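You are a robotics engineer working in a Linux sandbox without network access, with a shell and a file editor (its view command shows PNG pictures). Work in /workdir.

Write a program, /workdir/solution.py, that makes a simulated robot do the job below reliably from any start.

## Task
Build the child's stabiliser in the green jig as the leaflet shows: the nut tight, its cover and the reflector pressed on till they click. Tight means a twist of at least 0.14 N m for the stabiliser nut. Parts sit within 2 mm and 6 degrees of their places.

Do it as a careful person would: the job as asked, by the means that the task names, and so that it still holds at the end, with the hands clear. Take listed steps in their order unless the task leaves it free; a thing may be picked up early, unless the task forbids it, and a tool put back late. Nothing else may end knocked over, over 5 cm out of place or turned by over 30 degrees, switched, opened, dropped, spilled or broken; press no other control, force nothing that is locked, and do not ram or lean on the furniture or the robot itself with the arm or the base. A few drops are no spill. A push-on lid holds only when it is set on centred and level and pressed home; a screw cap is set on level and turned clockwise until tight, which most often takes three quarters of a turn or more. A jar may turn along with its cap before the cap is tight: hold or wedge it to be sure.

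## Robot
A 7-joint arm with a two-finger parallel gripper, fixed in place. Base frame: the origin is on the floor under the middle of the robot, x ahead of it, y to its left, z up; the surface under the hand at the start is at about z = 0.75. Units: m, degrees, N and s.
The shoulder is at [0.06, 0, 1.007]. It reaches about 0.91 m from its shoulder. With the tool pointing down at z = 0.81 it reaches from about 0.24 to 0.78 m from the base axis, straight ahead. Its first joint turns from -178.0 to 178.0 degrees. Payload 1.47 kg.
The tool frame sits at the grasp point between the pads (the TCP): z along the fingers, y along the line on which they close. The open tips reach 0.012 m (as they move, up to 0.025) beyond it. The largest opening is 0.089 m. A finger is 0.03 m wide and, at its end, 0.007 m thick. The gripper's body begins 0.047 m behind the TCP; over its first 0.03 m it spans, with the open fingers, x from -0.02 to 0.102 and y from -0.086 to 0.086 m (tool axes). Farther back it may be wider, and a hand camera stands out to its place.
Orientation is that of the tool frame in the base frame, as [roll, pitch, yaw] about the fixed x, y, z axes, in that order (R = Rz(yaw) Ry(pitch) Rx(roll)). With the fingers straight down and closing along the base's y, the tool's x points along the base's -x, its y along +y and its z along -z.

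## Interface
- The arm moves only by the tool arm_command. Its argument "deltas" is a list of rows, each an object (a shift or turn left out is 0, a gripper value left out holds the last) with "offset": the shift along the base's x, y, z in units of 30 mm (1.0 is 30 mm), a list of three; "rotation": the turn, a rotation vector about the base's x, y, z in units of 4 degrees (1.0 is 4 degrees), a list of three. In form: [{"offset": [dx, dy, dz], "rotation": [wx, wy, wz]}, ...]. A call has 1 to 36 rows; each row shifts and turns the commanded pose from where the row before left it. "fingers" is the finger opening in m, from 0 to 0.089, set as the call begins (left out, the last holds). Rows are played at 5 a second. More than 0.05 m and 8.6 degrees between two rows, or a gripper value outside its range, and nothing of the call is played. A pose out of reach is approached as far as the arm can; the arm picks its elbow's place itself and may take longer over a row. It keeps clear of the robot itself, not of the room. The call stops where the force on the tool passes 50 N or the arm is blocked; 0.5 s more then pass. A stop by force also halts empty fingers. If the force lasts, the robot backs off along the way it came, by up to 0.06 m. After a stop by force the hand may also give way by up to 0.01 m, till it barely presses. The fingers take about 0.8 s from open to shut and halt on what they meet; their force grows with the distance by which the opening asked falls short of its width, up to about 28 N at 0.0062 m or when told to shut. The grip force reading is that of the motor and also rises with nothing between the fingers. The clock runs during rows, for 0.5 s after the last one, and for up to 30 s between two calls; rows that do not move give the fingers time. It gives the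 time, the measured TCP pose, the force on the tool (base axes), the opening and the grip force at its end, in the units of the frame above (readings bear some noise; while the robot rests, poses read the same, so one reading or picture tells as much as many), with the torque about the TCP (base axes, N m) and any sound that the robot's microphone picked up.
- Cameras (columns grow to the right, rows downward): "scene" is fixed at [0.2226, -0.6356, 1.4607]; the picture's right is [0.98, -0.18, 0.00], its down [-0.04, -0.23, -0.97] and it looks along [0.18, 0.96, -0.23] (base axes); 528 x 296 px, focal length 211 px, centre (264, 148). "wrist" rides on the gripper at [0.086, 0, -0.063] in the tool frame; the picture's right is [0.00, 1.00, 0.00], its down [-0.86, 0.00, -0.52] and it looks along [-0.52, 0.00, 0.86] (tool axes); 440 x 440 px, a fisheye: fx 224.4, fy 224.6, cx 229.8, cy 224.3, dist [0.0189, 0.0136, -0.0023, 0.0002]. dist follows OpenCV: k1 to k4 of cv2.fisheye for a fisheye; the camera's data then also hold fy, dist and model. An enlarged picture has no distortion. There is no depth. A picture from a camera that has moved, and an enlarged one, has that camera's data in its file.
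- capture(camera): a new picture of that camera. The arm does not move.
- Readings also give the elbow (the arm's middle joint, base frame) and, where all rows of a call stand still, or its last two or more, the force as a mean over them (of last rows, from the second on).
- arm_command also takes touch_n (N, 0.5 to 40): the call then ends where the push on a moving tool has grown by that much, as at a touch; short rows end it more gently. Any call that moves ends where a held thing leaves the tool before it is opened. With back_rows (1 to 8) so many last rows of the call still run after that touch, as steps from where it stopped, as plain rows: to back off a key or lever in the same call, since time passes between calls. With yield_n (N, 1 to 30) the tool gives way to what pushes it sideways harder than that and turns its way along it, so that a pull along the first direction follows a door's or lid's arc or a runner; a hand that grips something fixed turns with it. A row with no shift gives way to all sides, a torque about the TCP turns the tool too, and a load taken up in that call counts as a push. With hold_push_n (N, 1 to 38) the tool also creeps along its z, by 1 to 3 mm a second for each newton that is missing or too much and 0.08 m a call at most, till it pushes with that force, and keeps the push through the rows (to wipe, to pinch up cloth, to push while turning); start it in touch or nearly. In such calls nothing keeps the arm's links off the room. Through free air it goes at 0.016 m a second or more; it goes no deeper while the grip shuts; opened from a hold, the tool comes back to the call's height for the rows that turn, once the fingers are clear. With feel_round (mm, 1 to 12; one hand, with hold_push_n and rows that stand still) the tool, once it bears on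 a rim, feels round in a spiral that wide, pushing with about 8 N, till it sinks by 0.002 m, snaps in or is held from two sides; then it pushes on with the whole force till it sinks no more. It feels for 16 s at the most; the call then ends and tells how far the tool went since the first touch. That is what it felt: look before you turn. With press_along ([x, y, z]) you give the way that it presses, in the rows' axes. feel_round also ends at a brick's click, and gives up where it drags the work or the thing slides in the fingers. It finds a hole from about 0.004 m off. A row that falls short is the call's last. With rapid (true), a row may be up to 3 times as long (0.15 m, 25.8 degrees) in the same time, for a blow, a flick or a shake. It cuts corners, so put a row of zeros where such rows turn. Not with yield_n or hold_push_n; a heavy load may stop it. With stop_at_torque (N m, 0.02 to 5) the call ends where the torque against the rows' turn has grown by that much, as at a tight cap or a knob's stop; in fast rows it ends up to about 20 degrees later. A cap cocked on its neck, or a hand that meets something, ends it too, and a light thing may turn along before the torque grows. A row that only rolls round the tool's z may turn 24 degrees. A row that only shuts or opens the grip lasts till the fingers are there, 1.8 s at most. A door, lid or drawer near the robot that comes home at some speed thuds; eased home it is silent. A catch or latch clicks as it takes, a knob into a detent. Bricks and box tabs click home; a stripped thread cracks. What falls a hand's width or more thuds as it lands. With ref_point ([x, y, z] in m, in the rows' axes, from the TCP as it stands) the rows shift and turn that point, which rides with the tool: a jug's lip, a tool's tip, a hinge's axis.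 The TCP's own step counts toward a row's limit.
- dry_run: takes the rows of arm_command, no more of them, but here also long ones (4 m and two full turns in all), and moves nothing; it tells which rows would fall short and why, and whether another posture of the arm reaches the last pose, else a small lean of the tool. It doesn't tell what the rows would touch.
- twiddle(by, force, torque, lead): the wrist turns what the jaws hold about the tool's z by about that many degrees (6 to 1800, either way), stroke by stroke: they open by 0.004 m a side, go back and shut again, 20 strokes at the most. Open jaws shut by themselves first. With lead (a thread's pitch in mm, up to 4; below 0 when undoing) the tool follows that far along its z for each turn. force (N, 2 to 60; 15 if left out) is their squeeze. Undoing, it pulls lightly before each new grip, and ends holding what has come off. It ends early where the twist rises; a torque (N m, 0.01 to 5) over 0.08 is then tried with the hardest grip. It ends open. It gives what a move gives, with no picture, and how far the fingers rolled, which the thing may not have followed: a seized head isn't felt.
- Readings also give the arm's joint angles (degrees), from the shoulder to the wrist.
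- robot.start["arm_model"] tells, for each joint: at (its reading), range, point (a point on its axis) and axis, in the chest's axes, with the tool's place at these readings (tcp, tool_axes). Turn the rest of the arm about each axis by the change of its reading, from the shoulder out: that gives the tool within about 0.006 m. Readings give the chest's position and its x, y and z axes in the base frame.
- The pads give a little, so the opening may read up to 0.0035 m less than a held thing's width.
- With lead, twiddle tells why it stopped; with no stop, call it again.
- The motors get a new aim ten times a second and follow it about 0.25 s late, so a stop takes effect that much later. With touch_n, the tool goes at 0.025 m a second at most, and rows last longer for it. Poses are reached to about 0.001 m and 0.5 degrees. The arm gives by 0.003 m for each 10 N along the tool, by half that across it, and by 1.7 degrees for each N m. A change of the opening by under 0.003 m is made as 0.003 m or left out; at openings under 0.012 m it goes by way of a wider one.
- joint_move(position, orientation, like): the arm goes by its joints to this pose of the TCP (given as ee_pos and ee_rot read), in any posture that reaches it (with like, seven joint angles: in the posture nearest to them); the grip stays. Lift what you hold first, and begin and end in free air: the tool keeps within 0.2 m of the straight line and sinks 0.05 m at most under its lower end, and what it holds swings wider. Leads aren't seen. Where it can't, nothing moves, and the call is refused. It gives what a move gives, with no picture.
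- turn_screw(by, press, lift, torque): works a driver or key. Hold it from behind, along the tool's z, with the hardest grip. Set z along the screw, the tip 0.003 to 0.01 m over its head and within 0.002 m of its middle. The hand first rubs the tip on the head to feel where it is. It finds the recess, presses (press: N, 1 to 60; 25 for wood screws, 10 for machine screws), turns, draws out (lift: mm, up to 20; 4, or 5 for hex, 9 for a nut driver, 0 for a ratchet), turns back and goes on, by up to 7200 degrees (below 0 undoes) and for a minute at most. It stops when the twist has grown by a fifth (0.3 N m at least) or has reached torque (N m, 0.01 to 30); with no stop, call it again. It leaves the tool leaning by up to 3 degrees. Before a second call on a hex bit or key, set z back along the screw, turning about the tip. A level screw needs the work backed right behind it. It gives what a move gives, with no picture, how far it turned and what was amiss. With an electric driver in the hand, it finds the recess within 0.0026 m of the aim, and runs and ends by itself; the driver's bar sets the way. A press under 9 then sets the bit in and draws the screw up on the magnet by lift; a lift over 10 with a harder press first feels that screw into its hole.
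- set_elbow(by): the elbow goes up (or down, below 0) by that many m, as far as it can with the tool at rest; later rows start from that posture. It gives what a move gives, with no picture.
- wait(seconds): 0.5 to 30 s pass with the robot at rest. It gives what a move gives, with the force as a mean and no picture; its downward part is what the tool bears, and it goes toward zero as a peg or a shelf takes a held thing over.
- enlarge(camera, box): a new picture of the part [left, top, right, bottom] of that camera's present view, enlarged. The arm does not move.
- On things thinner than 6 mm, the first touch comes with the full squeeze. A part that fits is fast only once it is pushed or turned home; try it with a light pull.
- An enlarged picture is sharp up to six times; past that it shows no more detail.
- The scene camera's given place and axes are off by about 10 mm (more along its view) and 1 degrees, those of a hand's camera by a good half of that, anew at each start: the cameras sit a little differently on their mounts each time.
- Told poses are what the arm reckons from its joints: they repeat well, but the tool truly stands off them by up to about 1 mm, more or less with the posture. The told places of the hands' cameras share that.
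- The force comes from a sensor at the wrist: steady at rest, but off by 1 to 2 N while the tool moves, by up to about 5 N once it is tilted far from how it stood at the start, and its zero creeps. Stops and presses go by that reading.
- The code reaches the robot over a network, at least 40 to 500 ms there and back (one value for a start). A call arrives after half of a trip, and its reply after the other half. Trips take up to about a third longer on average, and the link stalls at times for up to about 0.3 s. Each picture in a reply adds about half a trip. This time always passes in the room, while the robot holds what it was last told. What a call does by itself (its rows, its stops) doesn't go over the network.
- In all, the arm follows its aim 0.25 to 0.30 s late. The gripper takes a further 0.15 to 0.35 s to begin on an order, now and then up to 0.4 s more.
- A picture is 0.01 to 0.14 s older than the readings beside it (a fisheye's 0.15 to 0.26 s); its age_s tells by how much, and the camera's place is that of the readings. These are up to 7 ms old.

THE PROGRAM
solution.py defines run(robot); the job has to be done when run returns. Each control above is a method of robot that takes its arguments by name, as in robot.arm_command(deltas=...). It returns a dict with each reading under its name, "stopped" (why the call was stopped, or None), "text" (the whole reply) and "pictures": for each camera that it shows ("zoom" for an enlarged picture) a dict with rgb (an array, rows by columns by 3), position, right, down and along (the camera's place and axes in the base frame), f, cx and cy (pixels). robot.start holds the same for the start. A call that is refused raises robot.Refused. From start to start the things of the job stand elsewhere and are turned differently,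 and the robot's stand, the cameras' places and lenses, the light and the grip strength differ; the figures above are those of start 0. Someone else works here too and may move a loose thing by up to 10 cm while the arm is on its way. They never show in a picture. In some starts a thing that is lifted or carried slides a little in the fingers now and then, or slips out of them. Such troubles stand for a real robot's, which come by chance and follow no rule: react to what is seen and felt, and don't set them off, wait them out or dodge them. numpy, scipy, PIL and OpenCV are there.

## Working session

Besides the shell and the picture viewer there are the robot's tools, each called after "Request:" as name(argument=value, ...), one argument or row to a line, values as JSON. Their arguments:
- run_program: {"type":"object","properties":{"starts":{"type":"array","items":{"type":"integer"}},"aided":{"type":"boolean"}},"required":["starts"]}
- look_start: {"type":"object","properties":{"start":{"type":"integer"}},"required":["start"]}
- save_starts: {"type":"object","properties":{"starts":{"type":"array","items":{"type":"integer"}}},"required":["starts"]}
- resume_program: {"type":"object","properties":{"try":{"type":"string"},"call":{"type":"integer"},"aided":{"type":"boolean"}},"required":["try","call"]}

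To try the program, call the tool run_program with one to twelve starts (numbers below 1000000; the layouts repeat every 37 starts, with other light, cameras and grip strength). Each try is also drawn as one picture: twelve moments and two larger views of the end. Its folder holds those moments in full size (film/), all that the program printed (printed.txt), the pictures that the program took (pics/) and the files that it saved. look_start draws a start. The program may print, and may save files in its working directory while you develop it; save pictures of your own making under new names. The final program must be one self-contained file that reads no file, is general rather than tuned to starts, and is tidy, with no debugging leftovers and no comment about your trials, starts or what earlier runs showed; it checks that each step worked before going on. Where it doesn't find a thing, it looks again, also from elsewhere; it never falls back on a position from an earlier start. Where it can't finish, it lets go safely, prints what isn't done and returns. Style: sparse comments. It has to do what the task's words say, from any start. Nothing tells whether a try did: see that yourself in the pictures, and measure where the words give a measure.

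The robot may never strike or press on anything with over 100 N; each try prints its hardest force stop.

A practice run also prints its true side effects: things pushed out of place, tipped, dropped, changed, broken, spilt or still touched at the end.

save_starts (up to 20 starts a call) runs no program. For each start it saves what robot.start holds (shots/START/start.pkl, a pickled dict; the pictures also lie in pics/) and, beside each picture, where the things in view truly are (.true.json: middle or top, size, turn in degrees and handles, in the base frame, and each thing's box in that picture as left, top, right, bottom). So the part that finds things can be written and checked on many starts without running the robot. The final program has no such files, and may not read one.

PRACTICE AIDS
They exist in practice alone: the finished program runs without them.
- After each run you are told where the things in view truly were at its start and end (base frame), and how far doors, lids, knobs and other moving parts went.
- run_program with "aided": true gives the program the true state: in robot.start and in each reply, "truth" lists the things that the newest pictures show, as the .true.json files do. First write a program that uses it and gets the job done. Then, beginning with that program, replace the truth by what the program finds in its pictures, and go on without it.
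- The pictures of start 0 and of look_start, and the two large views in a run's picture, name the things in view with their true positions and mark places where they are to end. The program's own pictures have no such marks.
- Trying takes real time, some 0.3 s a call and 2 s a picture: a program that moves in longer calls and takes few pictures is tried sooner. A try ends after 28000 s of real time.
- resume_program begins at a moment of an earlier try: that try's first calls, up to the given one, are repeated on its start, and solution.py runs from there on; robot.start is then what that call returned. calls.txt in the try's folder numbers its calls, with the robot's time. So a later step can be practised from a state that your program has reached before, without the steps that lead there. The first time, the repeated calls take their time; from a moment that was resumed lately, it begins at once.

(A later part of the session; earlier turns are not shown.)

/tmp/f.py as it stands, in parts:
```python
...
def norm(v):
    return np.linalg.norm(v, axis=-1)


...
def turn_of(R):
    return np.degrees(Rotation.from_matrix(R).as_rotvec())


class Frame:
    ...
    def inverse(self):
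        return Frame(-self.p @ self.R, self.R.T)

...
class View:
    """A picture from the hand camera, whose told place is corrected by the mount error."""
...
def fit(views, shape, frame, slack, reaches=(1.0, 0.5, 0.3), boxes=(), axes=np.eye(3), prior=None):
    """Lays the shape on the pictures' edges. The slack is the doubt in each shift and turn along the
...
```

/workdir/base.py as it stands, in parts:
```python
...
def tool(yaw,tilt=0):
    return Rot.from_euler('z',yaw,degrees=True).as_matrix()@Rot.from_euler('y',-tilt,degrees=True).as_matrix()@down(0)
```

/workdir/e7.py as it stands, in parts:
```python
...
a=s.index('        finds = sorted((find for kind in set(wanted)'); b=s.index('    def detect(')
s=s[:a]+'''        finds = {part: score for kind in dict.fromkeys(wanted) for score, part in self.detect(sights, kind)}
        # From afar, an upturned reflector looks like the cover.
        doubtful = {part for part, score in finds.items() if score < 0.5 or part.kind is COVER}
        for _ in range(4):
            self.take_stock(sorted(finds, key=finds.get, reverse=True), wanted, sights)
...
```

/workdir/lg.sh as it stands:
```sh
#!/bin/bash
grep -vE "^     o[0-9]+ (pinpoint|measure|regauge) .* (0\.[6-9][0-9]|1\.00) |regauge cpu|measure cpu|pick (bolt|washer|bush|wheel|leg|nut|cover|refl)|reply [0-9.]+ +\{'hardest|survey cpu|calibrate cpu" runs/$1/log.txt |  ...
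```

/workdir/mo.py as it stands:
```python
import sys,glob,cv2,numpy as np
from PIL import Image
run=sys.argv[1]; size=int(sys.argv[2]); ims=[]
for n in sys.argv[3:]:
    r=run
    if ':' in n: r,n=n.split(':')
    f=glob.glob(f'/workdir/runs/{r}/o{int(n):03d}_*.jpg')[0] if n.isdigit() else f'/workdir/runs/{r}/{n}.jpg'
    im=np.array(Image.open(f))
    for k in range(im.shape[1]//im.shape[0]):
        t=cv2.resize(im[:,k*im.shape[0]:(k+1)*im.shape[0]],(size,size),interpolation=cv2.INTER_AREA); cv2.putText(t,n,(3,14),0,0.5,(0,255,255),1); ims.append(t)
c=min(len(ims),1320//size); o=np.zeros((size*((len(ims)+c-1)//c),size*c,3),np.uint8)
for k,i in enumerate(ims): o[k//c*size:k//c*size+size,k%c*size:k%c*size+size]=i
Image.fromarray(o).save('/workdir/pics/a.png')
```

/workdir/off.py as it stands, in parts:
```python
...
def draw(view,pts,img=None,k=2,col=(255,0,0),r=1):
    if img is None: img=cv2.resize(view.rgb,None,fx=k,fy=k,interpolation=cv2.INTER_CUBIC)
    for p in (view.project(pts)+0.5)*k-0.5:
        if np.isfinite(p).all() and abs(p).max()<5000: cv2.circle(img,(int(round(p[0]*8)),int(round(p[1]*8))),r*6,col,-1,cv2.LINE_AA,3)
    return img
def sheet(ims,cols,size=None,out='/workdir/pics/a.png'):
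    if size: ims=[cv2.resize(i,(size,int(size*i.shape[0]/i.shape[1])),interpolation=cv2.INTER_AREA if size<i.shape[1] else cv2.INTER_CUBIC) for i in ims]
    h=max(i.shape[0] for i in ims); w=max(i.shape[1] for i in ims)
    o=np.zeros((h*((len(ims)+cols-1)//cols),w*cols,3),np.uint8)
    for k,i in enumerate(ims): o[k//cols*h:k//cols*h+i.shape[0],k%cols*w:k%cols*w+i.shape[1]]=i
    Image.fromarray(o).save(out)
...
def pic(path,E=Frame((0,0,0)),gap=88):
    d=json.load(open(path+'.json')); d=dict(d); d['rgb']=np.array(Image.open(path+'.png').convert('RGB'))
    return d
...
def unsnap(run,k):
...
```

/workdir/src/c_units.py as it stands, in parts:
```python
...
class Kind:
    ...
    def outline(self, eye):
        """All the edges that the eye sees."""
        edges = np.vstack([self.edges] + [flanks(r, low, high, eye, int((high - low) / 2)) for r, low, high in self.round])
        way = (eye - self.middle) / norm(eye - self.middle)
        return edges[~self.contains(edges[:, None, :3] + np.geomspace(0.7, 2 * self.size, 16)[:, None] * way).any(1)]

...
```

```bash
cd /workdir && ./lg.sh 067_start127 170 | head -12; echo ...; ./lg.sh 067_start127 170 | sed -n '/STEP reflector/,$p' | head -90
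```

```text
 o001 best_of cover 0.88 [36.1 -65.6 0.] lean 0 moved [0.2 -0.1 -0.]
 o002 best_of cover 0.88 [36.1 -65.6 0.1] lean 0 moved [0. -0. -0.1]
STEP bolt t=120.0 s1
 plan_pick cpu 0.1 nut angles [150. 0. 0.] gap 31 room 8.0 pad [0. -0. 21.1]
 plan_pick cpu 0.3 cover angles [80. 0. 0.] gap 40 room 8.0 pad [9. 0. 17.9]
 o003 best_of bolt 0.80 [199.9 -66.7 -0.] lean 0 moved [0.2 -0.1 0.1]
 o004 best_of bolt 0.79 [199.9 -66.7 -0.] lean 0 moved [0.1 -0.1 0.1]
 plan_pick cpu 0.2 bolt angles [67. 0. 0.] gap 24 room 8.0 pad [0. -0. 10.9]
 o006 support bolt 0.76 [200.1 -66.6 0.6] lean 0 moved [-0. 0. -0.]
[141s] insert bolt
 push 4 foot [0.3 0.3 16.4] F [-0.2 -0.7 -0.7] gap 9.9
 reply 173.4 {'the tool went since the first touch': [-0.0005, 0.0, -0.0014]} 
...
STEP reflector t=741.3 s10
 o077 best_of reflector 0.78 [319.4 193.1 -0.] lean 0 moved [-0.2 -0. -0.]
 o078 best_of reflector 0.77 [319.4 193.1 -0.] lean 0 moved [-0.2 -0. -0.]
 plan_pick cpu 0.1 reflector None
 plan_pick cpu 2.0 reflector None
 plan_pick cpu 1.1 reflector None
[747s] drag reflector
 plan_drag cpu 3.7 (array([-45., -10., -40.]), array([11.6, -43.5, 0.]))
 push feel tip [317.8 153.6 5.7] F [2.1 2.7 5.6] gap 0.0
 TROUBLE in pick the fingers cannot close on the reflector where it lay s11
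[781s] seek reflector
 o079 find_pose reflector 0.74 [317.5 196.4 1.3] lean 27 moved [-0.4 -0.3 -0.2]
 o080 LOCATE reflector guess [319.7 196. 0.] 0.74 [315.7 193.6 7.9] lean 27
 o081 best_of reflector 0.99 [317.4 196.1 1.1] lean 27 moved [-0.2 0.1 0.1]
 plan_pick cpu 0.0 reflector None
 plan_pick cpu 1.8 reflector None
 plan_pick cpu 1.5 reflector None
[804s] drag reflector
 plan_drag cpu 3.1 (array([-45., -10., -40.]), array([11.6, -43.5, 0.]))
 push feel tip [313.7 154. 5.6] F [2.4 3.2 6.2] gap 0.0
 TROUBLE in pick the fingers cannot close on the reflector where it lay s12
[842s] seek reflector
 o082 find_pose reflector 0.81 [317.4 199.6 0.5] lean 1 moved [0.3 0.1 -0.3]
 o083 LOCATE reflector guess [317.7 200.3 0.] 0.81 [317.3 199.4 7.9] lean 1
 o084 best_of reflector 0.88 [317.2 199.4 0.5] lean 1 moved [0.1 0.1 0.]
 plan_pick cpu 0.1 reflector None
 plan_pick cpu 1.3 reflector None
 plan_pick cpu 1.7 reflector None
[865s] drag reflector
 plan_drag cpu 6.7 None
 TROUBLE in pick the fingers cannot close on the reflector where it lay s13
[876s] seek reflector
 o085 find_pose reflector 0.79 [317.2 199.8 -0.3] lean 2 moved [0.4 0.1 0.3]
 o086 LOCATE reflector guess [316. 200.7 0.] 0.79 [317.3 199.3 7.2] lean 0
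 o087 best_of reflector 0.73 [317.4 199.5 -0.2] lean 0 moved [-0. -0.1 -0.1]
 plan_pick cpu 0.2 reflector None
 plan_pick cpu 1.4 reflector None
 plan_pick cpu 1.3 reflector None
[895s] drag reflector
 plan_drag cpu 6.0 None
 TROUBLE in pick the fingers cannot close on the reflector where it lay s14
[906s] seek reflector
 o088 find_pose reflector 0.88 [317.6 199.1 1.4] lean 1 moved [0.4 0.1 -1.2]
 o089 LOCATE reflector guess [316.6 200.8 0.] 0.88 [317.5 198.9 8.8] lean 1
 o090 best_of reflector 0.82 [317.2 198.8 1.3] lean 1 moved [-0.2 -0.1 -0.1]
 plan_pick cpu 0.1 reflector None
 plan_pick cpu 1.3 reflector None
 plan_pick cpu 1.7 reflector None
[921s] drag reflector
 plan_drag cpu 6.3 None
 TROUBLE in pick the fingers cannot close on the reflector where it lay s15
[932s] seek reflector
 o091 find_pose reflector 0.85 [317.4 199.3 1.1] lean 1 moved [0.4 0. -0.6]
 o092 LOCATE reflector guess [317.1 200.1 0.] 0.85 [317.4 199.1 8.5] lean 1
 o093 best_of reflector 0.83 [317.5 199.2 1.2] lean 1 moved [-0.1 -0. -0.1]
 plan_pick cpu 0.1 reflector None
 plan_pick cpu 1.5 reflector None
 plan_pick cpu 2.0 reflector None
[950s] drag reflector
 plan_drag cpu 5.9 None
 TROUBLE in pick the fingers cannot close on the reflector where it lay s16
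[962s] seek reflector
 o094 find_pose reflector 0.80 [317.5 199.1 1.2] lean 0 moved [0. 0.1 -0.9]
 o095 LOCATE reflector guess [317. 200.4 0.] 0.80 [317.5 199. 8.6] lean 0
 o096 best_of reflector 0.84 [317.3 199.1 1.3] lean 0 moved [-0.1 -0.2 -0.1]
 plan_pick cpu 0.2 reflector None
 plan_pick cpu 1.4 reflector None
 plan_pick cpu 2.1 reflector None
[981s] drag reflector
 plan_drag cpu 6.0 None
 TROUBLE in pick the fingers cannot close on the reflector where it lay s17
END 1
```

```bash
cd /workdir && ./lg.sh 067_start129 170 | head -150
```

```text
 o001 best_of cover 0.12 [-260. -131.9 -0.] lean 0 moved [-0.3 -0.5 -0.1]
 TROUBLE in measure the cover is not where it seemed to be s1
 o002 best_of cover 0.95 [104.1 47.3 -0.1] lean 0 moved [0.1 0. 0.1]
 o003 best_of cover 0.95 [104.1 47.3 -0.1] lean 0 moved [0. 0.2 0.1]
STEP bolt t=117.2 s2
 plan_pick cpu 0.1 nut angles [150. 0. 0.] gap 31 room 7.8 pad [0. -0. 21.1]
 plan_pick cpu 8.3 cover None
 o004 best_of cover 0.95 [104.3 47.5 -0.2] lean 0 moved [-0. 0.1 0.1]
 o005 best_of cover 0.95 [104.3 47.5 -0.1] lean 0 moved [-0.1 -0.1 0.1]
 plan_pick cpu 11.1 cover angles [-120. 10. 0.] gap 87 room 1.3 pad [12. -27. 22.5]
 plan_pick cpu 1.4 cover angles [-135. 0. 0.] gap 33 room 6.8 ROUGH pad [9. 0. 17.5]
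 o007 support cover 0.72 [104.6 48. 0.8] lean 0 moved [-0.1 -0.1 0.]
[158s] put_down
 plan_rest cpu 0.2 [-135. -26. 0.] lean 0 tool [135. 0. -0.]
 push 3 foot [-134.1 -26.4 -1.2] F [-0.1 -0.3 1.4] gap 24.7
 o008 best_of bolt 0.84 [86.2 -73.1 -0.1] lean 0 moved [-0. 0.1 0.1]
 o009 best_of bolt 0.84 [86.2 -73.1 -0.1] lean 0 moved [0.1 -0.1 0.1]
 plan_pick cpu 0.3 bolt angles [72. 0. 0.] gap 24 room 8.0 pad [0. -0. 10.9]
 o011 support bolt 0.79 [85.9 -73.1 -1.2] lean 0 moved [0. -0.1 -0.]
[197s] insert bolt
 push 4 foot [-0.1 -0.1 16.6] F [0.2 0. 0.7] gap 9.9
 reply 216.5 stopped in row 8: it sank and bears again, or is held from two sides; the commanded pose is now the measured o {'the tool went since the first touch': [-0.00
 push feel foot [1.4 -1.6 10.] F [0. -0.1 1.7] gap 9.9
 o015 find_on_axis bolt 0.71 [0.8 -1.4 11.7] lean 0 moved [-0.5 -0.9 0.]
STEP first washer t=222.2 s3
 plan_pick cpu 0.1 nut angles [150. 0. 0.] gap 31 room 7.8 pad [0. -0. 21.1]
 o016 best_of washer 1.00 [252.4 -66. 19.8] lean 0 moved [-0. 0. 0.2]
 o017 best_of washer 1.00 [252.4 -66. 19.8] lean 0 moved [-0.1 -0.2 0.1]
 plan_pick cpu 0.2 washer angles [110. 0. 0.] gap 39 room 7.8 pad [0. -0. 20.4]
 o019 support washer 0.85 [252.3 -66. 18.5] lean 0 moved [0. -0. 0.]
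[242s] insert first washer
 push 4 foot [-0.2 -0.4 74.5] F [-0.1 0.3 0.8] gap 23.9
 push 4 foot [-0.4 0.9 76.4] F [-0.2 0.3 0.7] gap 23.9
 reply 270.9 stopped in row 8: the held thing left the tool; the commanded pose is now the measured one {'the tool went since the first touch': [0.0015, -0.0012, -0.0073]
 push feel foot [1.7 1.9 69.2] F [-1.2 -0.9 1.1] gap 12.0
 TROUBLE in insert the washer is not in the fingers s4
 POSTURE False [-21. 50. 61. 89. -15. 75. -107.] [25. 77. -135.]
 o024 find_on_axis washer 0.20 [-0.4 -0.8 22.6] lean 0 moved [-0.2 -0.3 -0.4]
 o025 check_assembly washer 0.25 [-0.4 3.3 24.9] lean 17 moved [-0.3 0.1 -0.1]
[287s] seek washer
 POSTURE True [-98. 30. 117. 155. 2. 26. -68.] [50. 38. -112.]
 o026 find_pose washer 0.49 [14.1 67.3 -0.1] lean 1 moved [0. 0.4 0.1]
 o027 LOCATE washer guess [14.2 61. 0.] 0.50 [13.9 67.6 1.2] lean 0
 o028 LOCATE washer guess [1.7 2.3 8.] 0.00
 o029 LOCATE washer guess [-36.8 -24.4 8.] 0.00 [-39.9 -16.8 13.] lean 77
 o030 LOCATE washer guess [158.5 -23.4 8.] 0.00 [155.2 -27.8 13.] lean 89
 o031 LOCATE washer guess [318.6 164.4 0.] 0.00
 o032 LOCATE washer guess [399.5 41. 0.] 0.00
 o033 LOCATE washer guess [351.5 235.6 0.] 0.00
 o034 LOCATE washer guess [409.3 181.3 0.] 0.00 [411.1 191. 6.4] lean 66
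 o035 LOCATE washer guess [374.7 281.9 0.] 0.00
 o036 LOCATE washer guess [375.2 252. 0.] 0.00 [400.3 265.3 10.5] lean 89
 o037 LOCATE washer guess [403. 258.8 0.] 0.00
 o038 LOCATE washer guess [489.4 -6. 0.] 0.00
 o039 LOCATE washer guess [554.8 153.1 0.] 0.00
 plan_pick cpu 0.2 nut angles [150. 0. 0.] gap 31 room 7.8 pad [0. -0. 21.1]
 POSTURE False [51. 31. -61. 103. 29. 34. 3.] [-21. 32. 38.]
 o040 best_of washer 0.89 [14.8 67.8 -0.] lean 0 moved [-0. 0.2 -0.]
 plan_pick cpu 0.8 washer angles [-115. 0. 0.] gap 32 room 3.9 pad [-12. 0. 23.6]
 o042 support washer 0.91 [13.4 67.6 -0.1] lean 0 moved [-0. 0. 0.]
 push 4 tip [17.6 56.5 -0.9] F [-0.3 -0.3 1.7] gap 32.5
 TROUBLE in pick the washer is not in the fingers s5
[656s] seek washer
 POSTURE False [98. 40. -71. 106. 42. 66. 126.] [-0. 54. 154.]
 o043 find_pose washer 0.61 [11.5 67.5 0.8] lean 1 moved [0. -0.1 -0.5]
 o044 LOCATE washer guess [12.6 62.4 0.] 0.61 [11.5 67.5 2.] lean 1
 plan_pick cpu 0.2 nut angles [150. 0. 0.] gap 31 room 7.8 pad [0. -0. 21.1]
 o045 best_of washer 0.77 [12.5 67.5 0.8] lean 1 moved [0.1 0.2 0.]
 plan_pick cpu 0.9 washer angles [-170. 0. 0.] gap 29 room 2.0 pad [-12. -0. 23.6]
 plan_pick cpu 0.9 washer angles [-155. 0. 0.] gap 32 room 3.8 ROUGH pad [-12. -0. 23.6]
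 o047 support washer 0.96 [12.6 67.9 0.5] lean 1 moved [-0. 0. 0.]
 push 4 tip [8.5 55.9 -0.] F [0.5 -0.1 1.3] gap 32.0
 reply 713.6 stopped in row 3: the held thing left the tool; the commanded pose is now the measured one {} 
 TROUBLE in pick the washer is not in the fingers s6
[720s] seek washer
 o049 find_pose washer 0.64 [19.4 64.4 0.7] lean 1 moved [0. 0. -0.3]
 o050 LOCATE washer guess [18. 59.6 0.] 0.69 [19.3 64.4 1.6] lean 2
 plan_pick cpu 0.1 nut angles [150. 0. 0.] gap 31 room 7.8 pad [0. -0. 21.1]
 o051 best_of washer 0.89 [20.4 64.4 0.3] lean 2 moved [0.1 0.2 0.1]
 plan_pick cpu 0.9 washer angles [-105. 10. 0.] gap 29 room 1.2 pad [-11.8 0.1 24.1]
 plan_pick cpu 0.8 washer angles [-175. 10. 0.] gap 29 room 1.1 ROUGH pad [-11.7 -0. 24.1]
 plan_pick cpu 1.0 washer angles [-175. 10. 0.] gap 29 room 1.1 ROUGH ROUGH pad [-11.7 -0. 24.1]
 o053 support washer 0.90 [18.9 64.9 -0.1] lean 2 moved [-0. -0. 0.]
 push 4 tip [24.9 55.2 2.1] F [-0.3 0.2 0.9] gap 28.9
 TROUBLE in pick the washer is not in the fingers s7
[776s] seek washer
 POSTURE False [91. 43. -65. 96. 32. 74. 123.] [-6. 67. 149.]
 o054 find_pose washer 0.65 [15.6 62.8 0.9] lean 1 moved [0.1 0.4 -0.1]
 o055 LOCATE washer guess [13.5 62.8 0.] 0.73 [15.9 62.7 2.1] lean 4
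 plan_pick cpu 0.2 nut angles [150. 0. 0.] gap 31 room 7.8 pad [0. -0. 21.1]
 o056 best_of washer 0.93 [16.9 63. 0.8] lean 4 moved [0.2 0.1 0.1]
 plan_pick cpu 0.6 washer None
 plan_pick cpu 0.7 washer angles [-175. 15. 0.] gap 29 room 0.7 ROUGH pad [-13.7 0.2 23.9]
 plan_pick cpu 0.8 washer angles [-175. 15. 0.] gap 29 room 0.7 ROUGH ROUGH pad [-13.7 0.2 23.9]
[803s] drag washer
 plan_drag cpu 1.1 (array([-105., 20., -40.]), array([20.6, -14.2, 0.]))
 push feel tip [32.1 52.2 6.1] F [-0.8 2.4 5.8] gap 0.0
 TROUBLE in pick the fingers cannot close on the washer where it lay s8
[832s] seek washer
 POSTURE True [111. 54. -63. 118. 4. 36. 154.] [-58. 54. -159.]
 o057 find_pose washer 0.54 [32.3 49.8 0.1] lean 0 moved [-0.1 -0. -0.2]
 o058 LOCATE washer guess [32.4 50.9 0.] 0.68 [32.4 49.8 1.1] lean 0
 plan_pick cpu 0.2 nut angles [150. 0. 0.] gap 31 room 7.8 pad [0. -0. 21.1]
 o059 best_of washer 0.82 [32.1 50. -0.2] lean 0 moved [0.2 -0.2 0.]
 plan_pick cpu 0.8 washer angles [-120. -10. 0.] gap 29 room 1.7 pad [11.8 0. 24.1]
 plan_pick cpu 0.9 washer angles [-130. -10. 0.] gap 32 room 4.1 ROUGH pad [11.8 -0. 24.1]
 o061 support washer 0.94 [32.4 50. 0.9] lean 0 moved [-0. -0. 0.]
 push 4 tip [31.3 61.5 2.4] F [-0.4 -0.5 1.5] gap 32.5
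 TROUBLE in pick the washer is not in the fingers s9
[882s] seek washer
 o062 find_pose washer 0.52 [30.2 50.9 0.3] lean 1 moved [-0. 0.1 -0.4]
 o063 LOCATE washer guess [31.4 49.6 0.] 0.66 [30.2 50.9 1.1] lean 0
 plan_pick cpu 0.2 nut angles [150. 0. 0.] gap 31 room 7.8 pad [0. -0. 21.1]
 o064 best_of washer 0.85 [31.3 50.4 -0.] lean 0 moved [0.1 0.2 -0.1]
 plan_pick cpu 0.9 washer angles [-120. -10. 0.] gap 29 room 1.8 pad [11.8 0. 24.1]
 plan_pick cpu 1.1 washer angles [-5. 15. 0.] gap 29 room 1.1 ROUGH pad [-13.7 0. 23.9]
 o066 support washer 0.92 [30.2 51.5 0.4] lean 0 moved [-0. 0. -0.]
 push 4 tip [28.4 60.9 2.5] F [0. 0.1 1.5] gap 28.3
[923s] insert first washer
 push 4 foot [-0.6 0.2 76.4] F [-0.1 0. 0.7] gap 23.7
 reply 948.9 stopped in row 8: it sank and bears again, or is held from two sides; the commanded pose is now the measured o {'the tool went since the first touch': [0.000
 push feel foot [-0.5 2.9 39.7] F [0.3 -0.1 2.2] gap 2.3
 TROUBLE in insert the washer is not in the fingers s10
 push 3 foot [-0.5 3.4 39.6] F [0. -0.5 1.6] gap 2.3
END 0
```

```bash
cd /workdir && grep -n "o01[2-5]\|o02[0-5]\|o06[7-9]\|o07" runs/067_start129/log.txt | cut -c1-200; python3 mo.py 067_start129 330 12 13 14 15 21 22 23 24 25 68 69 end
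```

```text
29:     o012 regauge bolt 0.77 [ 86.1 -72.8  -1.2] lean 0 moved [0.4 0.1 0. ]
32:     o013 regauge bolt 0.92 [ 0.2 -0.7 31.9] lean 1 moved [-0.3  0.1  0. ]
34:     o014 regauge bolt 0.90 [-0.8  0.2 20.3] lean 0 moved [-0.   0.3  0. ]
39:     o015 find_on_axis bolt 0.71 [ 0.8 -1.4 11.7] lean 0 moved [-0.5 -0.9  0. ]
49:     o020 regauge washer 0.84 [252.6 -66.   18.9] lean 0 moved [ 0.5  0.  -0.5]
52:     o021 regauge washer 0.98 [-0.4  0.2 92.2] lean 0 moved [ 0.2 -0.  -0.2]
54:     o022 regauge washer 0.98 [-0.3  0.6 79.4] lean 0 moved [-0.2 -0.1  0.3]
57:     o023 regauge washer 0.96 [-2.   0.3 79.3] lean 0 moved [-0.8 -0.   0.7]
64:     o024 find_on_axis washer 0.20 [-0.4 -0.8 22.6] lean 0 moved [-0.2 -0.3 -0.4]
65:     o025 check_assembly washer 0.25 [-0.4  3.3 24.9] lean 17 moved [-0.3  0.1 -0.1]
164:     o067 regauge washer 0.97 [30.5 52.1  0.1] lean 0 moved [-0.3 -0.1  0.5]
167:     o068 regauge washer 0.97 [ 0.2 -0.5 91.7] lean 0 moved [-0.2  0.1  0.2]
169:     o069 regauge washer 0.95 [ 0.2  0.2 79.4] lean 0 moved [-0.   0.   0.1]
```

View /workdir/pics/a.png

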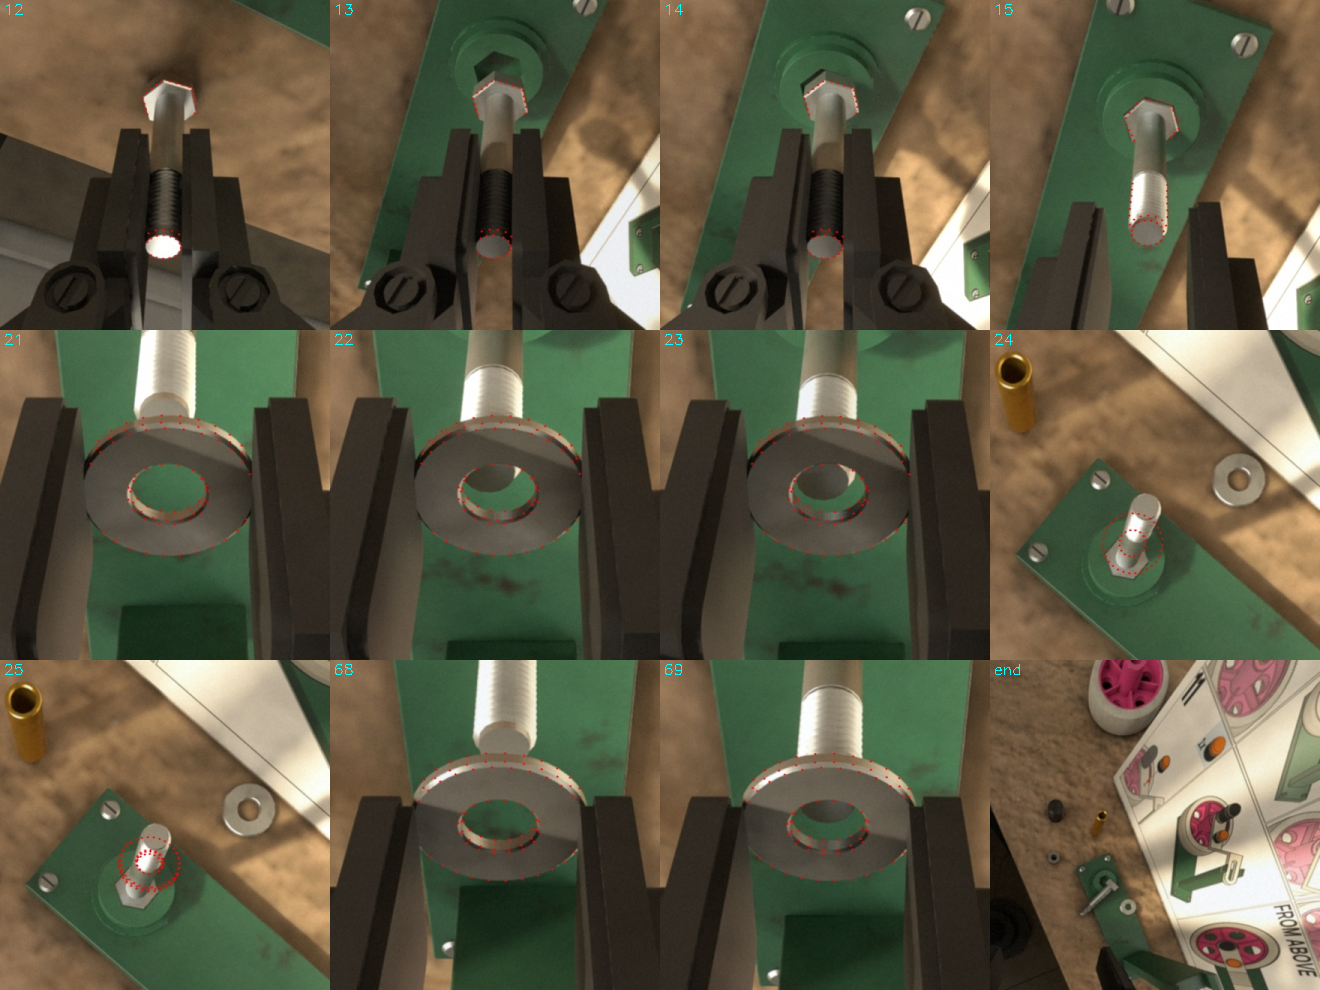

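```bash
cd /workdir && grep -h "calibrate cpu" runs/067_start129/log.txt runs/*_start18/log.txt runs/*_start55/log.txt 2>/dev/null; ls -d runs/*_start18 runs/*_start92 runs/*start55 2>/dev/null; ls runs/067_start129/pics | head -30; head -40 runs/067_start129/calls.txt | cut -c1-150; for r in runs/06[5-7]_start*; do echo $r $(grep -m1 "find_on_axis bolt" $r/log.txt | cut -c20-75) $(grep -c "push feel" $r/log.txt); done; cat off.py
```

```text
  calibrate cpu 4.6 (array([425.4, 310.7, 753.5]), np.float64(-45.3))
  calibrate cpu 4.5 (array([424.1, 311. , 749.4]), np.float64(-44.9))
runs/005_start18
runs/010_start18
runs/025_start18
000_scene.json
000_scene.png
000_wrist.json
000_wrist.png
005_wrist.json
005_wrist.png
008_wrist.json
008_wrist.png
009_zoom.json
009_zoom.png
013_zoom.json
013_zoom.png
015_zoom.json
015_zoom.png
018_zoom.json
018_zoom.png
020_zoom.json
020_zoom.png
023_zoom.json
023_zoom.png
025_zoom.json
025_zoom.png
028_zoom.json
028_zoom.png
030_zoom.json
030_zoom.png
035_zoom.json
035_zoom.png
037_zoom.json
037_zoom.png
1 1.2 s arm_command
2 4.7 s joint_move
3 5.8 s wait
4 5.8 s capture
5 9.0 s joint_move
6 10.1 s wait
7 10.1 s capture
8 10.8 s enlarge
9 18.2 s arm_command
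10 18.3 s enlarge
11 21.4 s arm_command
12 21.5 s enlarge
13 24.2 s arm_command
14 24.3 s enlarge
15 26.6 s arm_command
16 26.7 s enlarge
17 29.9 s arm_command
18 29.9 s enlarge
19 33.1 s arm_command
20 33.1 s enlarge
21 36.3 s arm_command
22 36.3 s enlarge
23 39.2 s arm_command
24 39.3 s enlarge
25 44.5 s arm_command
26 49.7 s arm_command
27 49.8 s enlarge
28 52.9 s arm_command
29 52.9 s enlarge
30 56.1 s arm_command
31 56.2 s enlarge
32 58.8 s arm_command
33 58.9 s enlarge
34 61.5 s arm_command
35 61.6 s enlarge
36 61.7 s capture
37 64.7 s arm_command
38 64.8 s enlarge
39 67.7 s arm_command
40 67.7 s enlarge
runs/065_start101 xis bolt 0.86 [ 0.2 0.1 11.4] lean 0 moved [ 0.7 0.1 - 1
runs/065_start102 xis bolt 0.84 [-0.4 -0.1 13.1] lean 0 moved [ 0.2 -0.4 1
runs/065_start103 xis bolt 0.83 [ 0.1 0.2 11.8] lean 0 moved [0.3 0. 0.2 0
runs/065_start104 xis bolt 0.95 [ 0.4 0.5 12.5] lean 0 moved [-0.8 0.1 2
runs/065_start105 xis bolt 0.86 [-0. 0.3 12.3] lean 0 moved [ 0.4 -0.2 - 1
runs/065_start106 xis bolt 0.85 [-0. -0.3 12.6] lean 0 moved [ 0.1 -0.3 0
runs/065_start107 xis bolt 0.89 [-0.2 -0.2 12.1] lean 0 moved [ 0.6 0.1 - 1
runs/065_start108 xis bolt 0.92 [ 0.3 -0.2 11.6] lean 0 moved [0.2 0.1 0.1 3
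runs/066_start109 xis bolt 0.85 [-0.3 0.5 12.3] lean 0 moved [ 0.6 0.2 - 1
runs/066_start110 xis bolt 0.89 [-0.3 0.4 12.6] lean 0 moved [ 0.3 -0.3 - 0
runs/066_start111 xis bolt 0.92 [-0.1 0.1 12.4] lean 0 moved [ 0.5 -0.1 - 2
runs/066_start112 xis bolt 0.87 [ 0.1 -0.1 12.1] lean 0 moved [ 0.5 -0.3 - 1
runs/066_start113 xis bolt 0.95 [ 0.2 0.4 11.8] lean 0 moved [ 0.2 -0.1 - 0
runs/066_start114 xis bolt 0.92 [-0.2 0.4 12.8] lean 0 moved [-0.1 -0. 0
runs/066_start115 xis bolt 0.88 [ 0. 0.1 12. ] lean 0 moved [ 0.7 0.2 - 2
runs/066_start116 xis bolt 0.87 [-0.2 0.5 11.8] lean 0 moved [ 0.2 -0.2 1
runs/066_start117 xis bolt 0.86 [-0.6 0. 12.4] lean 0 moved [ 0.6 0.1 - 1
runs/066_start118 xis bolt 0.77 [-0.5 0.1 13. ] lean 0 moved [-0.2 -0. 2
runs/066_start119 xis bolt 0.90 [-0.1 -0. 13. ] lean 0 moved [-0.6 0.1 1
runs/066_start120 xis bolt 0.86 [-0.5 0.5 12.1] lean 0 moved [ 1.2 -0. - 1
runs/067_start121 xis bolt 0.86 [ 0.2 0.1 11.2] lean 0 moved [ 0.5 0.1 - 0
runs/067_start122 xis bolt 0.94 [-0.6 0. 13.6] lean 0 moved [-0.1 -0. 1
runs/067_start123 xis bolt 0.89 [-0.3 0.1 12.9] lean 0 moved [ 0.3 0.1 - 2
runs/067_start124 xis bolt 0.90 [ 0.1 0. 11.9] lean 0 moved [ 0.3 -0.2 0
runs/067_start125 xis bolt 0.93 [-0. -0. 12.2] lean 0 moved [ 0.5 -0.2 0
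runs/067_start126 xis bolt 0.86 [-0.3 -0.3 12. ] lean 0 moved [ 0.5 0.2 - 1
runs/067_start127 xis bolt 0.94 [ 0. 0.3 12. ] lean 0 moved [ 0.3 -0.2 - 4
runs/067_start128 xis bolt 0.83 [ 0. 0.2 11.8] lean 0 moved [ 0.7 -0. - 0
runs/067_start129 xis bolt 0.71 [ 0.8 -1.4 11.7] lean 0 moved [-0.5 -0.9 4
runs/067_start130 xis bolt 0.86 [ 0.1 0.2 12.3] lean 0 moved [ 0.1 -0.3 - 1
runs/067_start131 xis bolt 0.95 [ 0.1 -0. 12.1] lean 0 moved [0.6 0.1 0.2 3
runs/067_start132 xis bolt 0.90 [ 0. 0.1 11.5] lean 0 moved [ 0.7 -0. - 1
import pickle,glob,sys,time
for f in sorted(glob.glob('/workdir/src/*.py')): exec(compile(open(f).read(),f,'exec'))
np.set_printoptions(precision=2,suppress=True,linewidth=170)
from PIL import Image
def mk(d):
    v=View.__new__(View)
    v.rgb=d['rgb']; v.smooth=cv2.GaussianBlur(v.rgb.astype(np.float32),(0,0),0.8)
    v.told=Frame(*d['told']); v.eye=Frame(*d['eye']); v.tool=Frame(*d['tool']); v.gap=d['gap']; v.focal=d['focal']; v.centre=d['centre']; v.dist=d['dist']
    return v
def load(run):
    L=pickle.load(open(f'/workdir/runs/{run}/log.pkl','rb'))
    L['cal']=[mk(d) for d in L['cal']]
    L['views']=[(mk(a),mk(b)) for a,b in L['views']]
    L['jig']=Frame(*L['jig']); L['leaflet']=Frame(*L['leaflet'])
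    return L
RUNS=['009_start0']+[f'010_start{k}' for k in (1,2,4,7,8,9,12,13,16,18)]
def draw(view,pts,img=None,k=2,col=(255,0,0),r=1):
    if img is None: img=cv2.resize(view.rgb,None,fx=k,fy=k,interpolation=cv2.INTER_CUBIC)
    for p in (view.project(pts)+0.5)*k-0.5:
        if np.isfinite(p).all() and abs(p).max()<5000: cv2.circle(img,(int(round(p[0]*8)),int(round(p[1]*8))),r*6,col,-1,cv2.LINE_AA,3)
    return img
def sheet(ims,cols,size=None,out='/workdir/pics/a.png'):
    if size: ims=[cv2.resize(i,(size,int(size*i.shape[0]/i.shape[1])),interpolation=cv2.INTER_AREA if size<i.shape[1] else cv2.INTER_CUBIC) for i in ims]
    h=max(i.shape[0] for i in ims); w=max(i.shape[1] for i in ims)
    o=np.zeros((h*((len(ims)+cols-1)//cols),w*cols,3),np.uint8)
    for k,i in enumerate(ims): o[k//cols*h:k//cols*h+i.shape[0],k%cols*w:k%cols*w+i.shape[1]]=i
    Image.fromarray(o).save(out)
import json
def pic(path,E=Frame((0,0,0)),gap=88):
    d=json.load(open(path+'.json')); d=dict(d); d['rgb']=np.array(Image.open(path+'.png').convert('RGB'))
    return d
NAMES={'stabiliser axle bolt':BOLT,'stabiliser washer':WASHER,'brass wheel bush':BUSH,'pink stabiliser wheel':WHEEL,'white stabiliser leg':LEG,'stabiliser nut':NUT,'black nut cover':COVER,'round orange reflector':REFLECTOR}
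def truth(L):
    o=[]
    for x in L['truth']:
        if x['name'] in NAMES:
            k=NAMES[x['name']]; F=upright((x['centre'][0]*1e3,x['centre'][1]*1e3,x['foot_top_z'][0]*1e3),x['yaw'])
            o.append(Part(k,F*Frame((-76,0,0)) if k is LEG else F))
    return o
def screens(L): return [SHEET.at(L['leaflet']*SHEET_SLOPE),POST.at(L['jig'])]
def survey(run,k):
    d=pickle.load(open(f'/workdir/runs/{run}/survey{k}.pkl','rb')); d['views']=[mk(v) for v in d['views']]; d['jig']=Frame(*d['jig']); d['leaflet']=Frame(*d['leaflet']); return d
def crop(v,p,r,size=300):
    x,y=v.project(p); h=r*v.scale(p); k=size/2/h
    return cv2.warpAffine(v.rgb,np.array([[k,0,size/2-k*x],[0,k,size/2-k*y]]),(size,size),flags=cv2.INTER_CUBIC)

def unsnap(run,k):
    def un(x):
        if isinstance(x,list): return [un(v) for v in x]
        if isinstance(x,tuple) and x and isinstance(x[0],str):
            if x[0]=='K': return globals()[x[1].upper()]
            if x[0]=='S': return [s for s in STEPS if s.name==x[1]][0]
            if x[0]=='D': return {un(a):un(b) for a,b in x[1]}
            if x[0]=='O':
                o=object.__new__(globals()[x[1]]); vars(o).update({k:un(v) for k,v in x[2].items()}); return o
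        return x
    s=un(pickle.load(open(f'/workdir/runs/{run}/s{k}.pkl','rb'))); s.camera.arm=s.arm; return s
```

Request:
save_starts(
  starts=[129],
)

```text
shots/129: start.pkl, pics/000_scene.true.json, pics/000_wrist.true.json
```

```bash
cd /workdir && grep -h "calibrate cpu" runs/0[5-6]*/log.txt | sed 's/.*array(\[//; s/\]).*//' | awk -F, '{print $3}' | sort -n | tr '\n' ' '; cat runs/067_start129/pics/013_zoom.json; python3 - <<'EOF'
import cv2,numpy as np,glob
fs=sorted(glob.glob('/workdir/runs/067_start129/pics/*_zoom.png'))[1:9]
ims=[cv2.resize(cv2.imread(f),(330,330),interpolation=cv2.INTER_AREA) for f in fs]
print(cv2.imread(fs[0]).shape)
cv2.imwrite('/workdir/pics/a.png',np.vstack([np.hstack(ims[i:i+4]) for i in (0,4)]))
EOF
df -h /workdir | tail -1; ls runs | wc -l
```

```text
 748.2  749.1  749.2  749.3  749.3  749.4  749.5  749.6  749.6  749.7  749.7  749.7  749.7  749.8  749.8  749.8  749.8  749.9  749.9  749.9  749.9  750.   750.   750.   750.   750.   750.1  750.1  750.1  750.1   750.2  750.2  750.2  750.2  750.3  750.3  750.3  750.4  750.4  750.4  750.4  750.5  750.7  750.8  750.9  751.4  753.5 {"position": [0.335, 0.294, 0.9488], "right": [-0.1736, 0.9848, -0.0032], "down": [0.8422, 0.1501, 0.5177], "along": [0.5104, 0.0871, -0.8555], "f": 754.8, "cx": 213.2, "cy": 283.7, "age_s": 0.202}(440, 440, 3)
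/dev/vda        252G   16G   66G  20% /
188
```

View /workdir/pics/a.png

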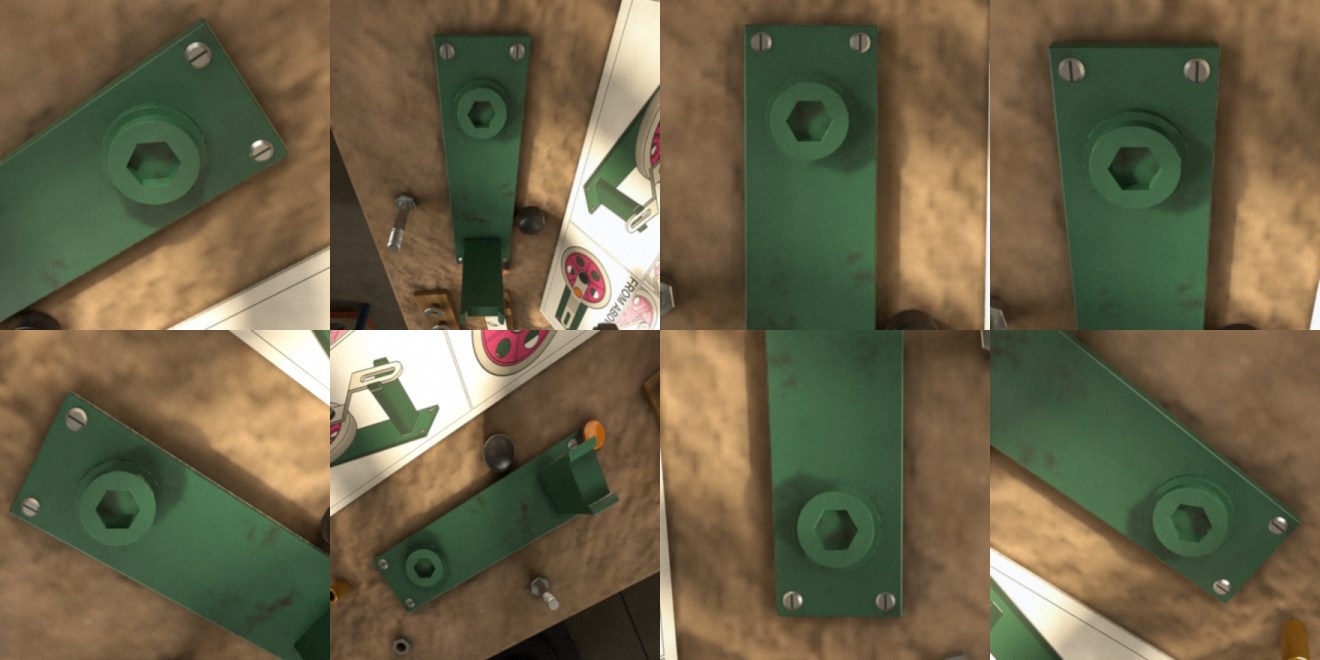

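```bash
cd /workdir && cat > t70.py <<'EOF'
from off import *
import os,re
def calviews(run):
    s=unsnap(run,1)
    fs=sorted(glob.glob(f'/workdir/runs/{run}/pics/*_zoom.png'))
    calls=[l.split() for l in open(f'/workdir/runs/{run}/calls.txt')]
    vs=[]
    for f in fs[:12]:
        d=pic(f[:-4]); v=View(d,None,88.,Frame((0,0,0))); v.tool=v.told*s.camera.told_mount.inverse(); vs.append(v)
    cal=[v for v in vs[1:] if v.tool.p[2]<990 and norm((v.tool.p-s.jig.p)[:2])<80][:8]
    return s,vs[0],cal
if __name__=='__main__':
    s,v0,views=calviews(sys.argv[1]); print(len(views),s.jig.p,s.camera.error.p,turn_of(s.camera.error.R))
    ims=[]
    for v in views:
        v.eye=v.told*s.camera.error
        f,sup=fit([v],jig_shape,s.jig,(0.4,0.4,0.4,0,0,0),(0.6,))
        f2,sup2=fit([v],jig_shape,s.jig,(3,3,6,1,1,2),(2.5,1.2,0.6))
        print(f.p-s.jig.p,round(sup,2),f2.p-s.jig.p,round(sup2,2))
        ims.append(draw(v,s.jig(v.outline(jig_shape,s.jig)[:,:3])))
    sheet(ims[:4:1][0:1]+ims[2:5]+ims[6:8],3,640)
EOF
python3 t70.py 067_start128; python3 t70.py 067_start129
```

```text
8 [424.21 381.8  750.66] [ 7.32  1.39 -0.68] [-0.28 -0.32  0.25]
[ 0.17 -0.1  -0.35] 0.87 [ 0.52 -0.2  -0.76] 0.9
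[ 0.02 -0.05 -0.24] 0.9 [-0.16  0.03 -0.29] 0.91
[-0.1  -0.08 -0.4 ] 0.86 [ 0.03  0.58 -1.6 ] 0.82
[-0.02  0.17  0.23] 0.81 [-0.07  0.42  0.48] 0.87
[0.08 0.01 0.01] 0.78 [ 0.42 -0.2  -1.19] 0.91
[ 0.   -0.04  0.11] 0.97 [-0.86  0.19 -1.24] 0.99
[-0.06 -0.02 -0.15] 0.9 [-0.08  0.37 -1.11] 0.81
[0.02 0.02 0.23] 0.96 [ 0.05  0.42 -0.4 ] 0.82
8 [425.44 310.7  753.55] [ 4.83  4.21 -6.64] [-0.08 -0.36  0.2 ]
[ 0.19  0.12 -0.32] 0.9 [ 0.29  0.37 -0.65] 0.91
[-0.07  0.09  0.28] 0.77 [-0.96  0.91  1.71] 0.86
[0.04 0.06 0.34] 0.82 [0.25 0.21 0.88] 0.87
[ 0.04  0.13 -0.06] 0.82 [-0.43  0.88  0.88] 0.87
[-0.15  0.05  0.36] 0.88 [-0.13  0.16 -0.67] 0.83
[ 0.03 -0.13  0.84] 0.92 [ 0.14 -0.29  1.29] 0.96
[ 0.14 -0.03  0.06] 0.86 [ 0.21 -0.04  0.14] 0.86
[ 0.14  0.06 -0.56] 0.84 [ 1.3   3.37 -6.59] 0.54
```

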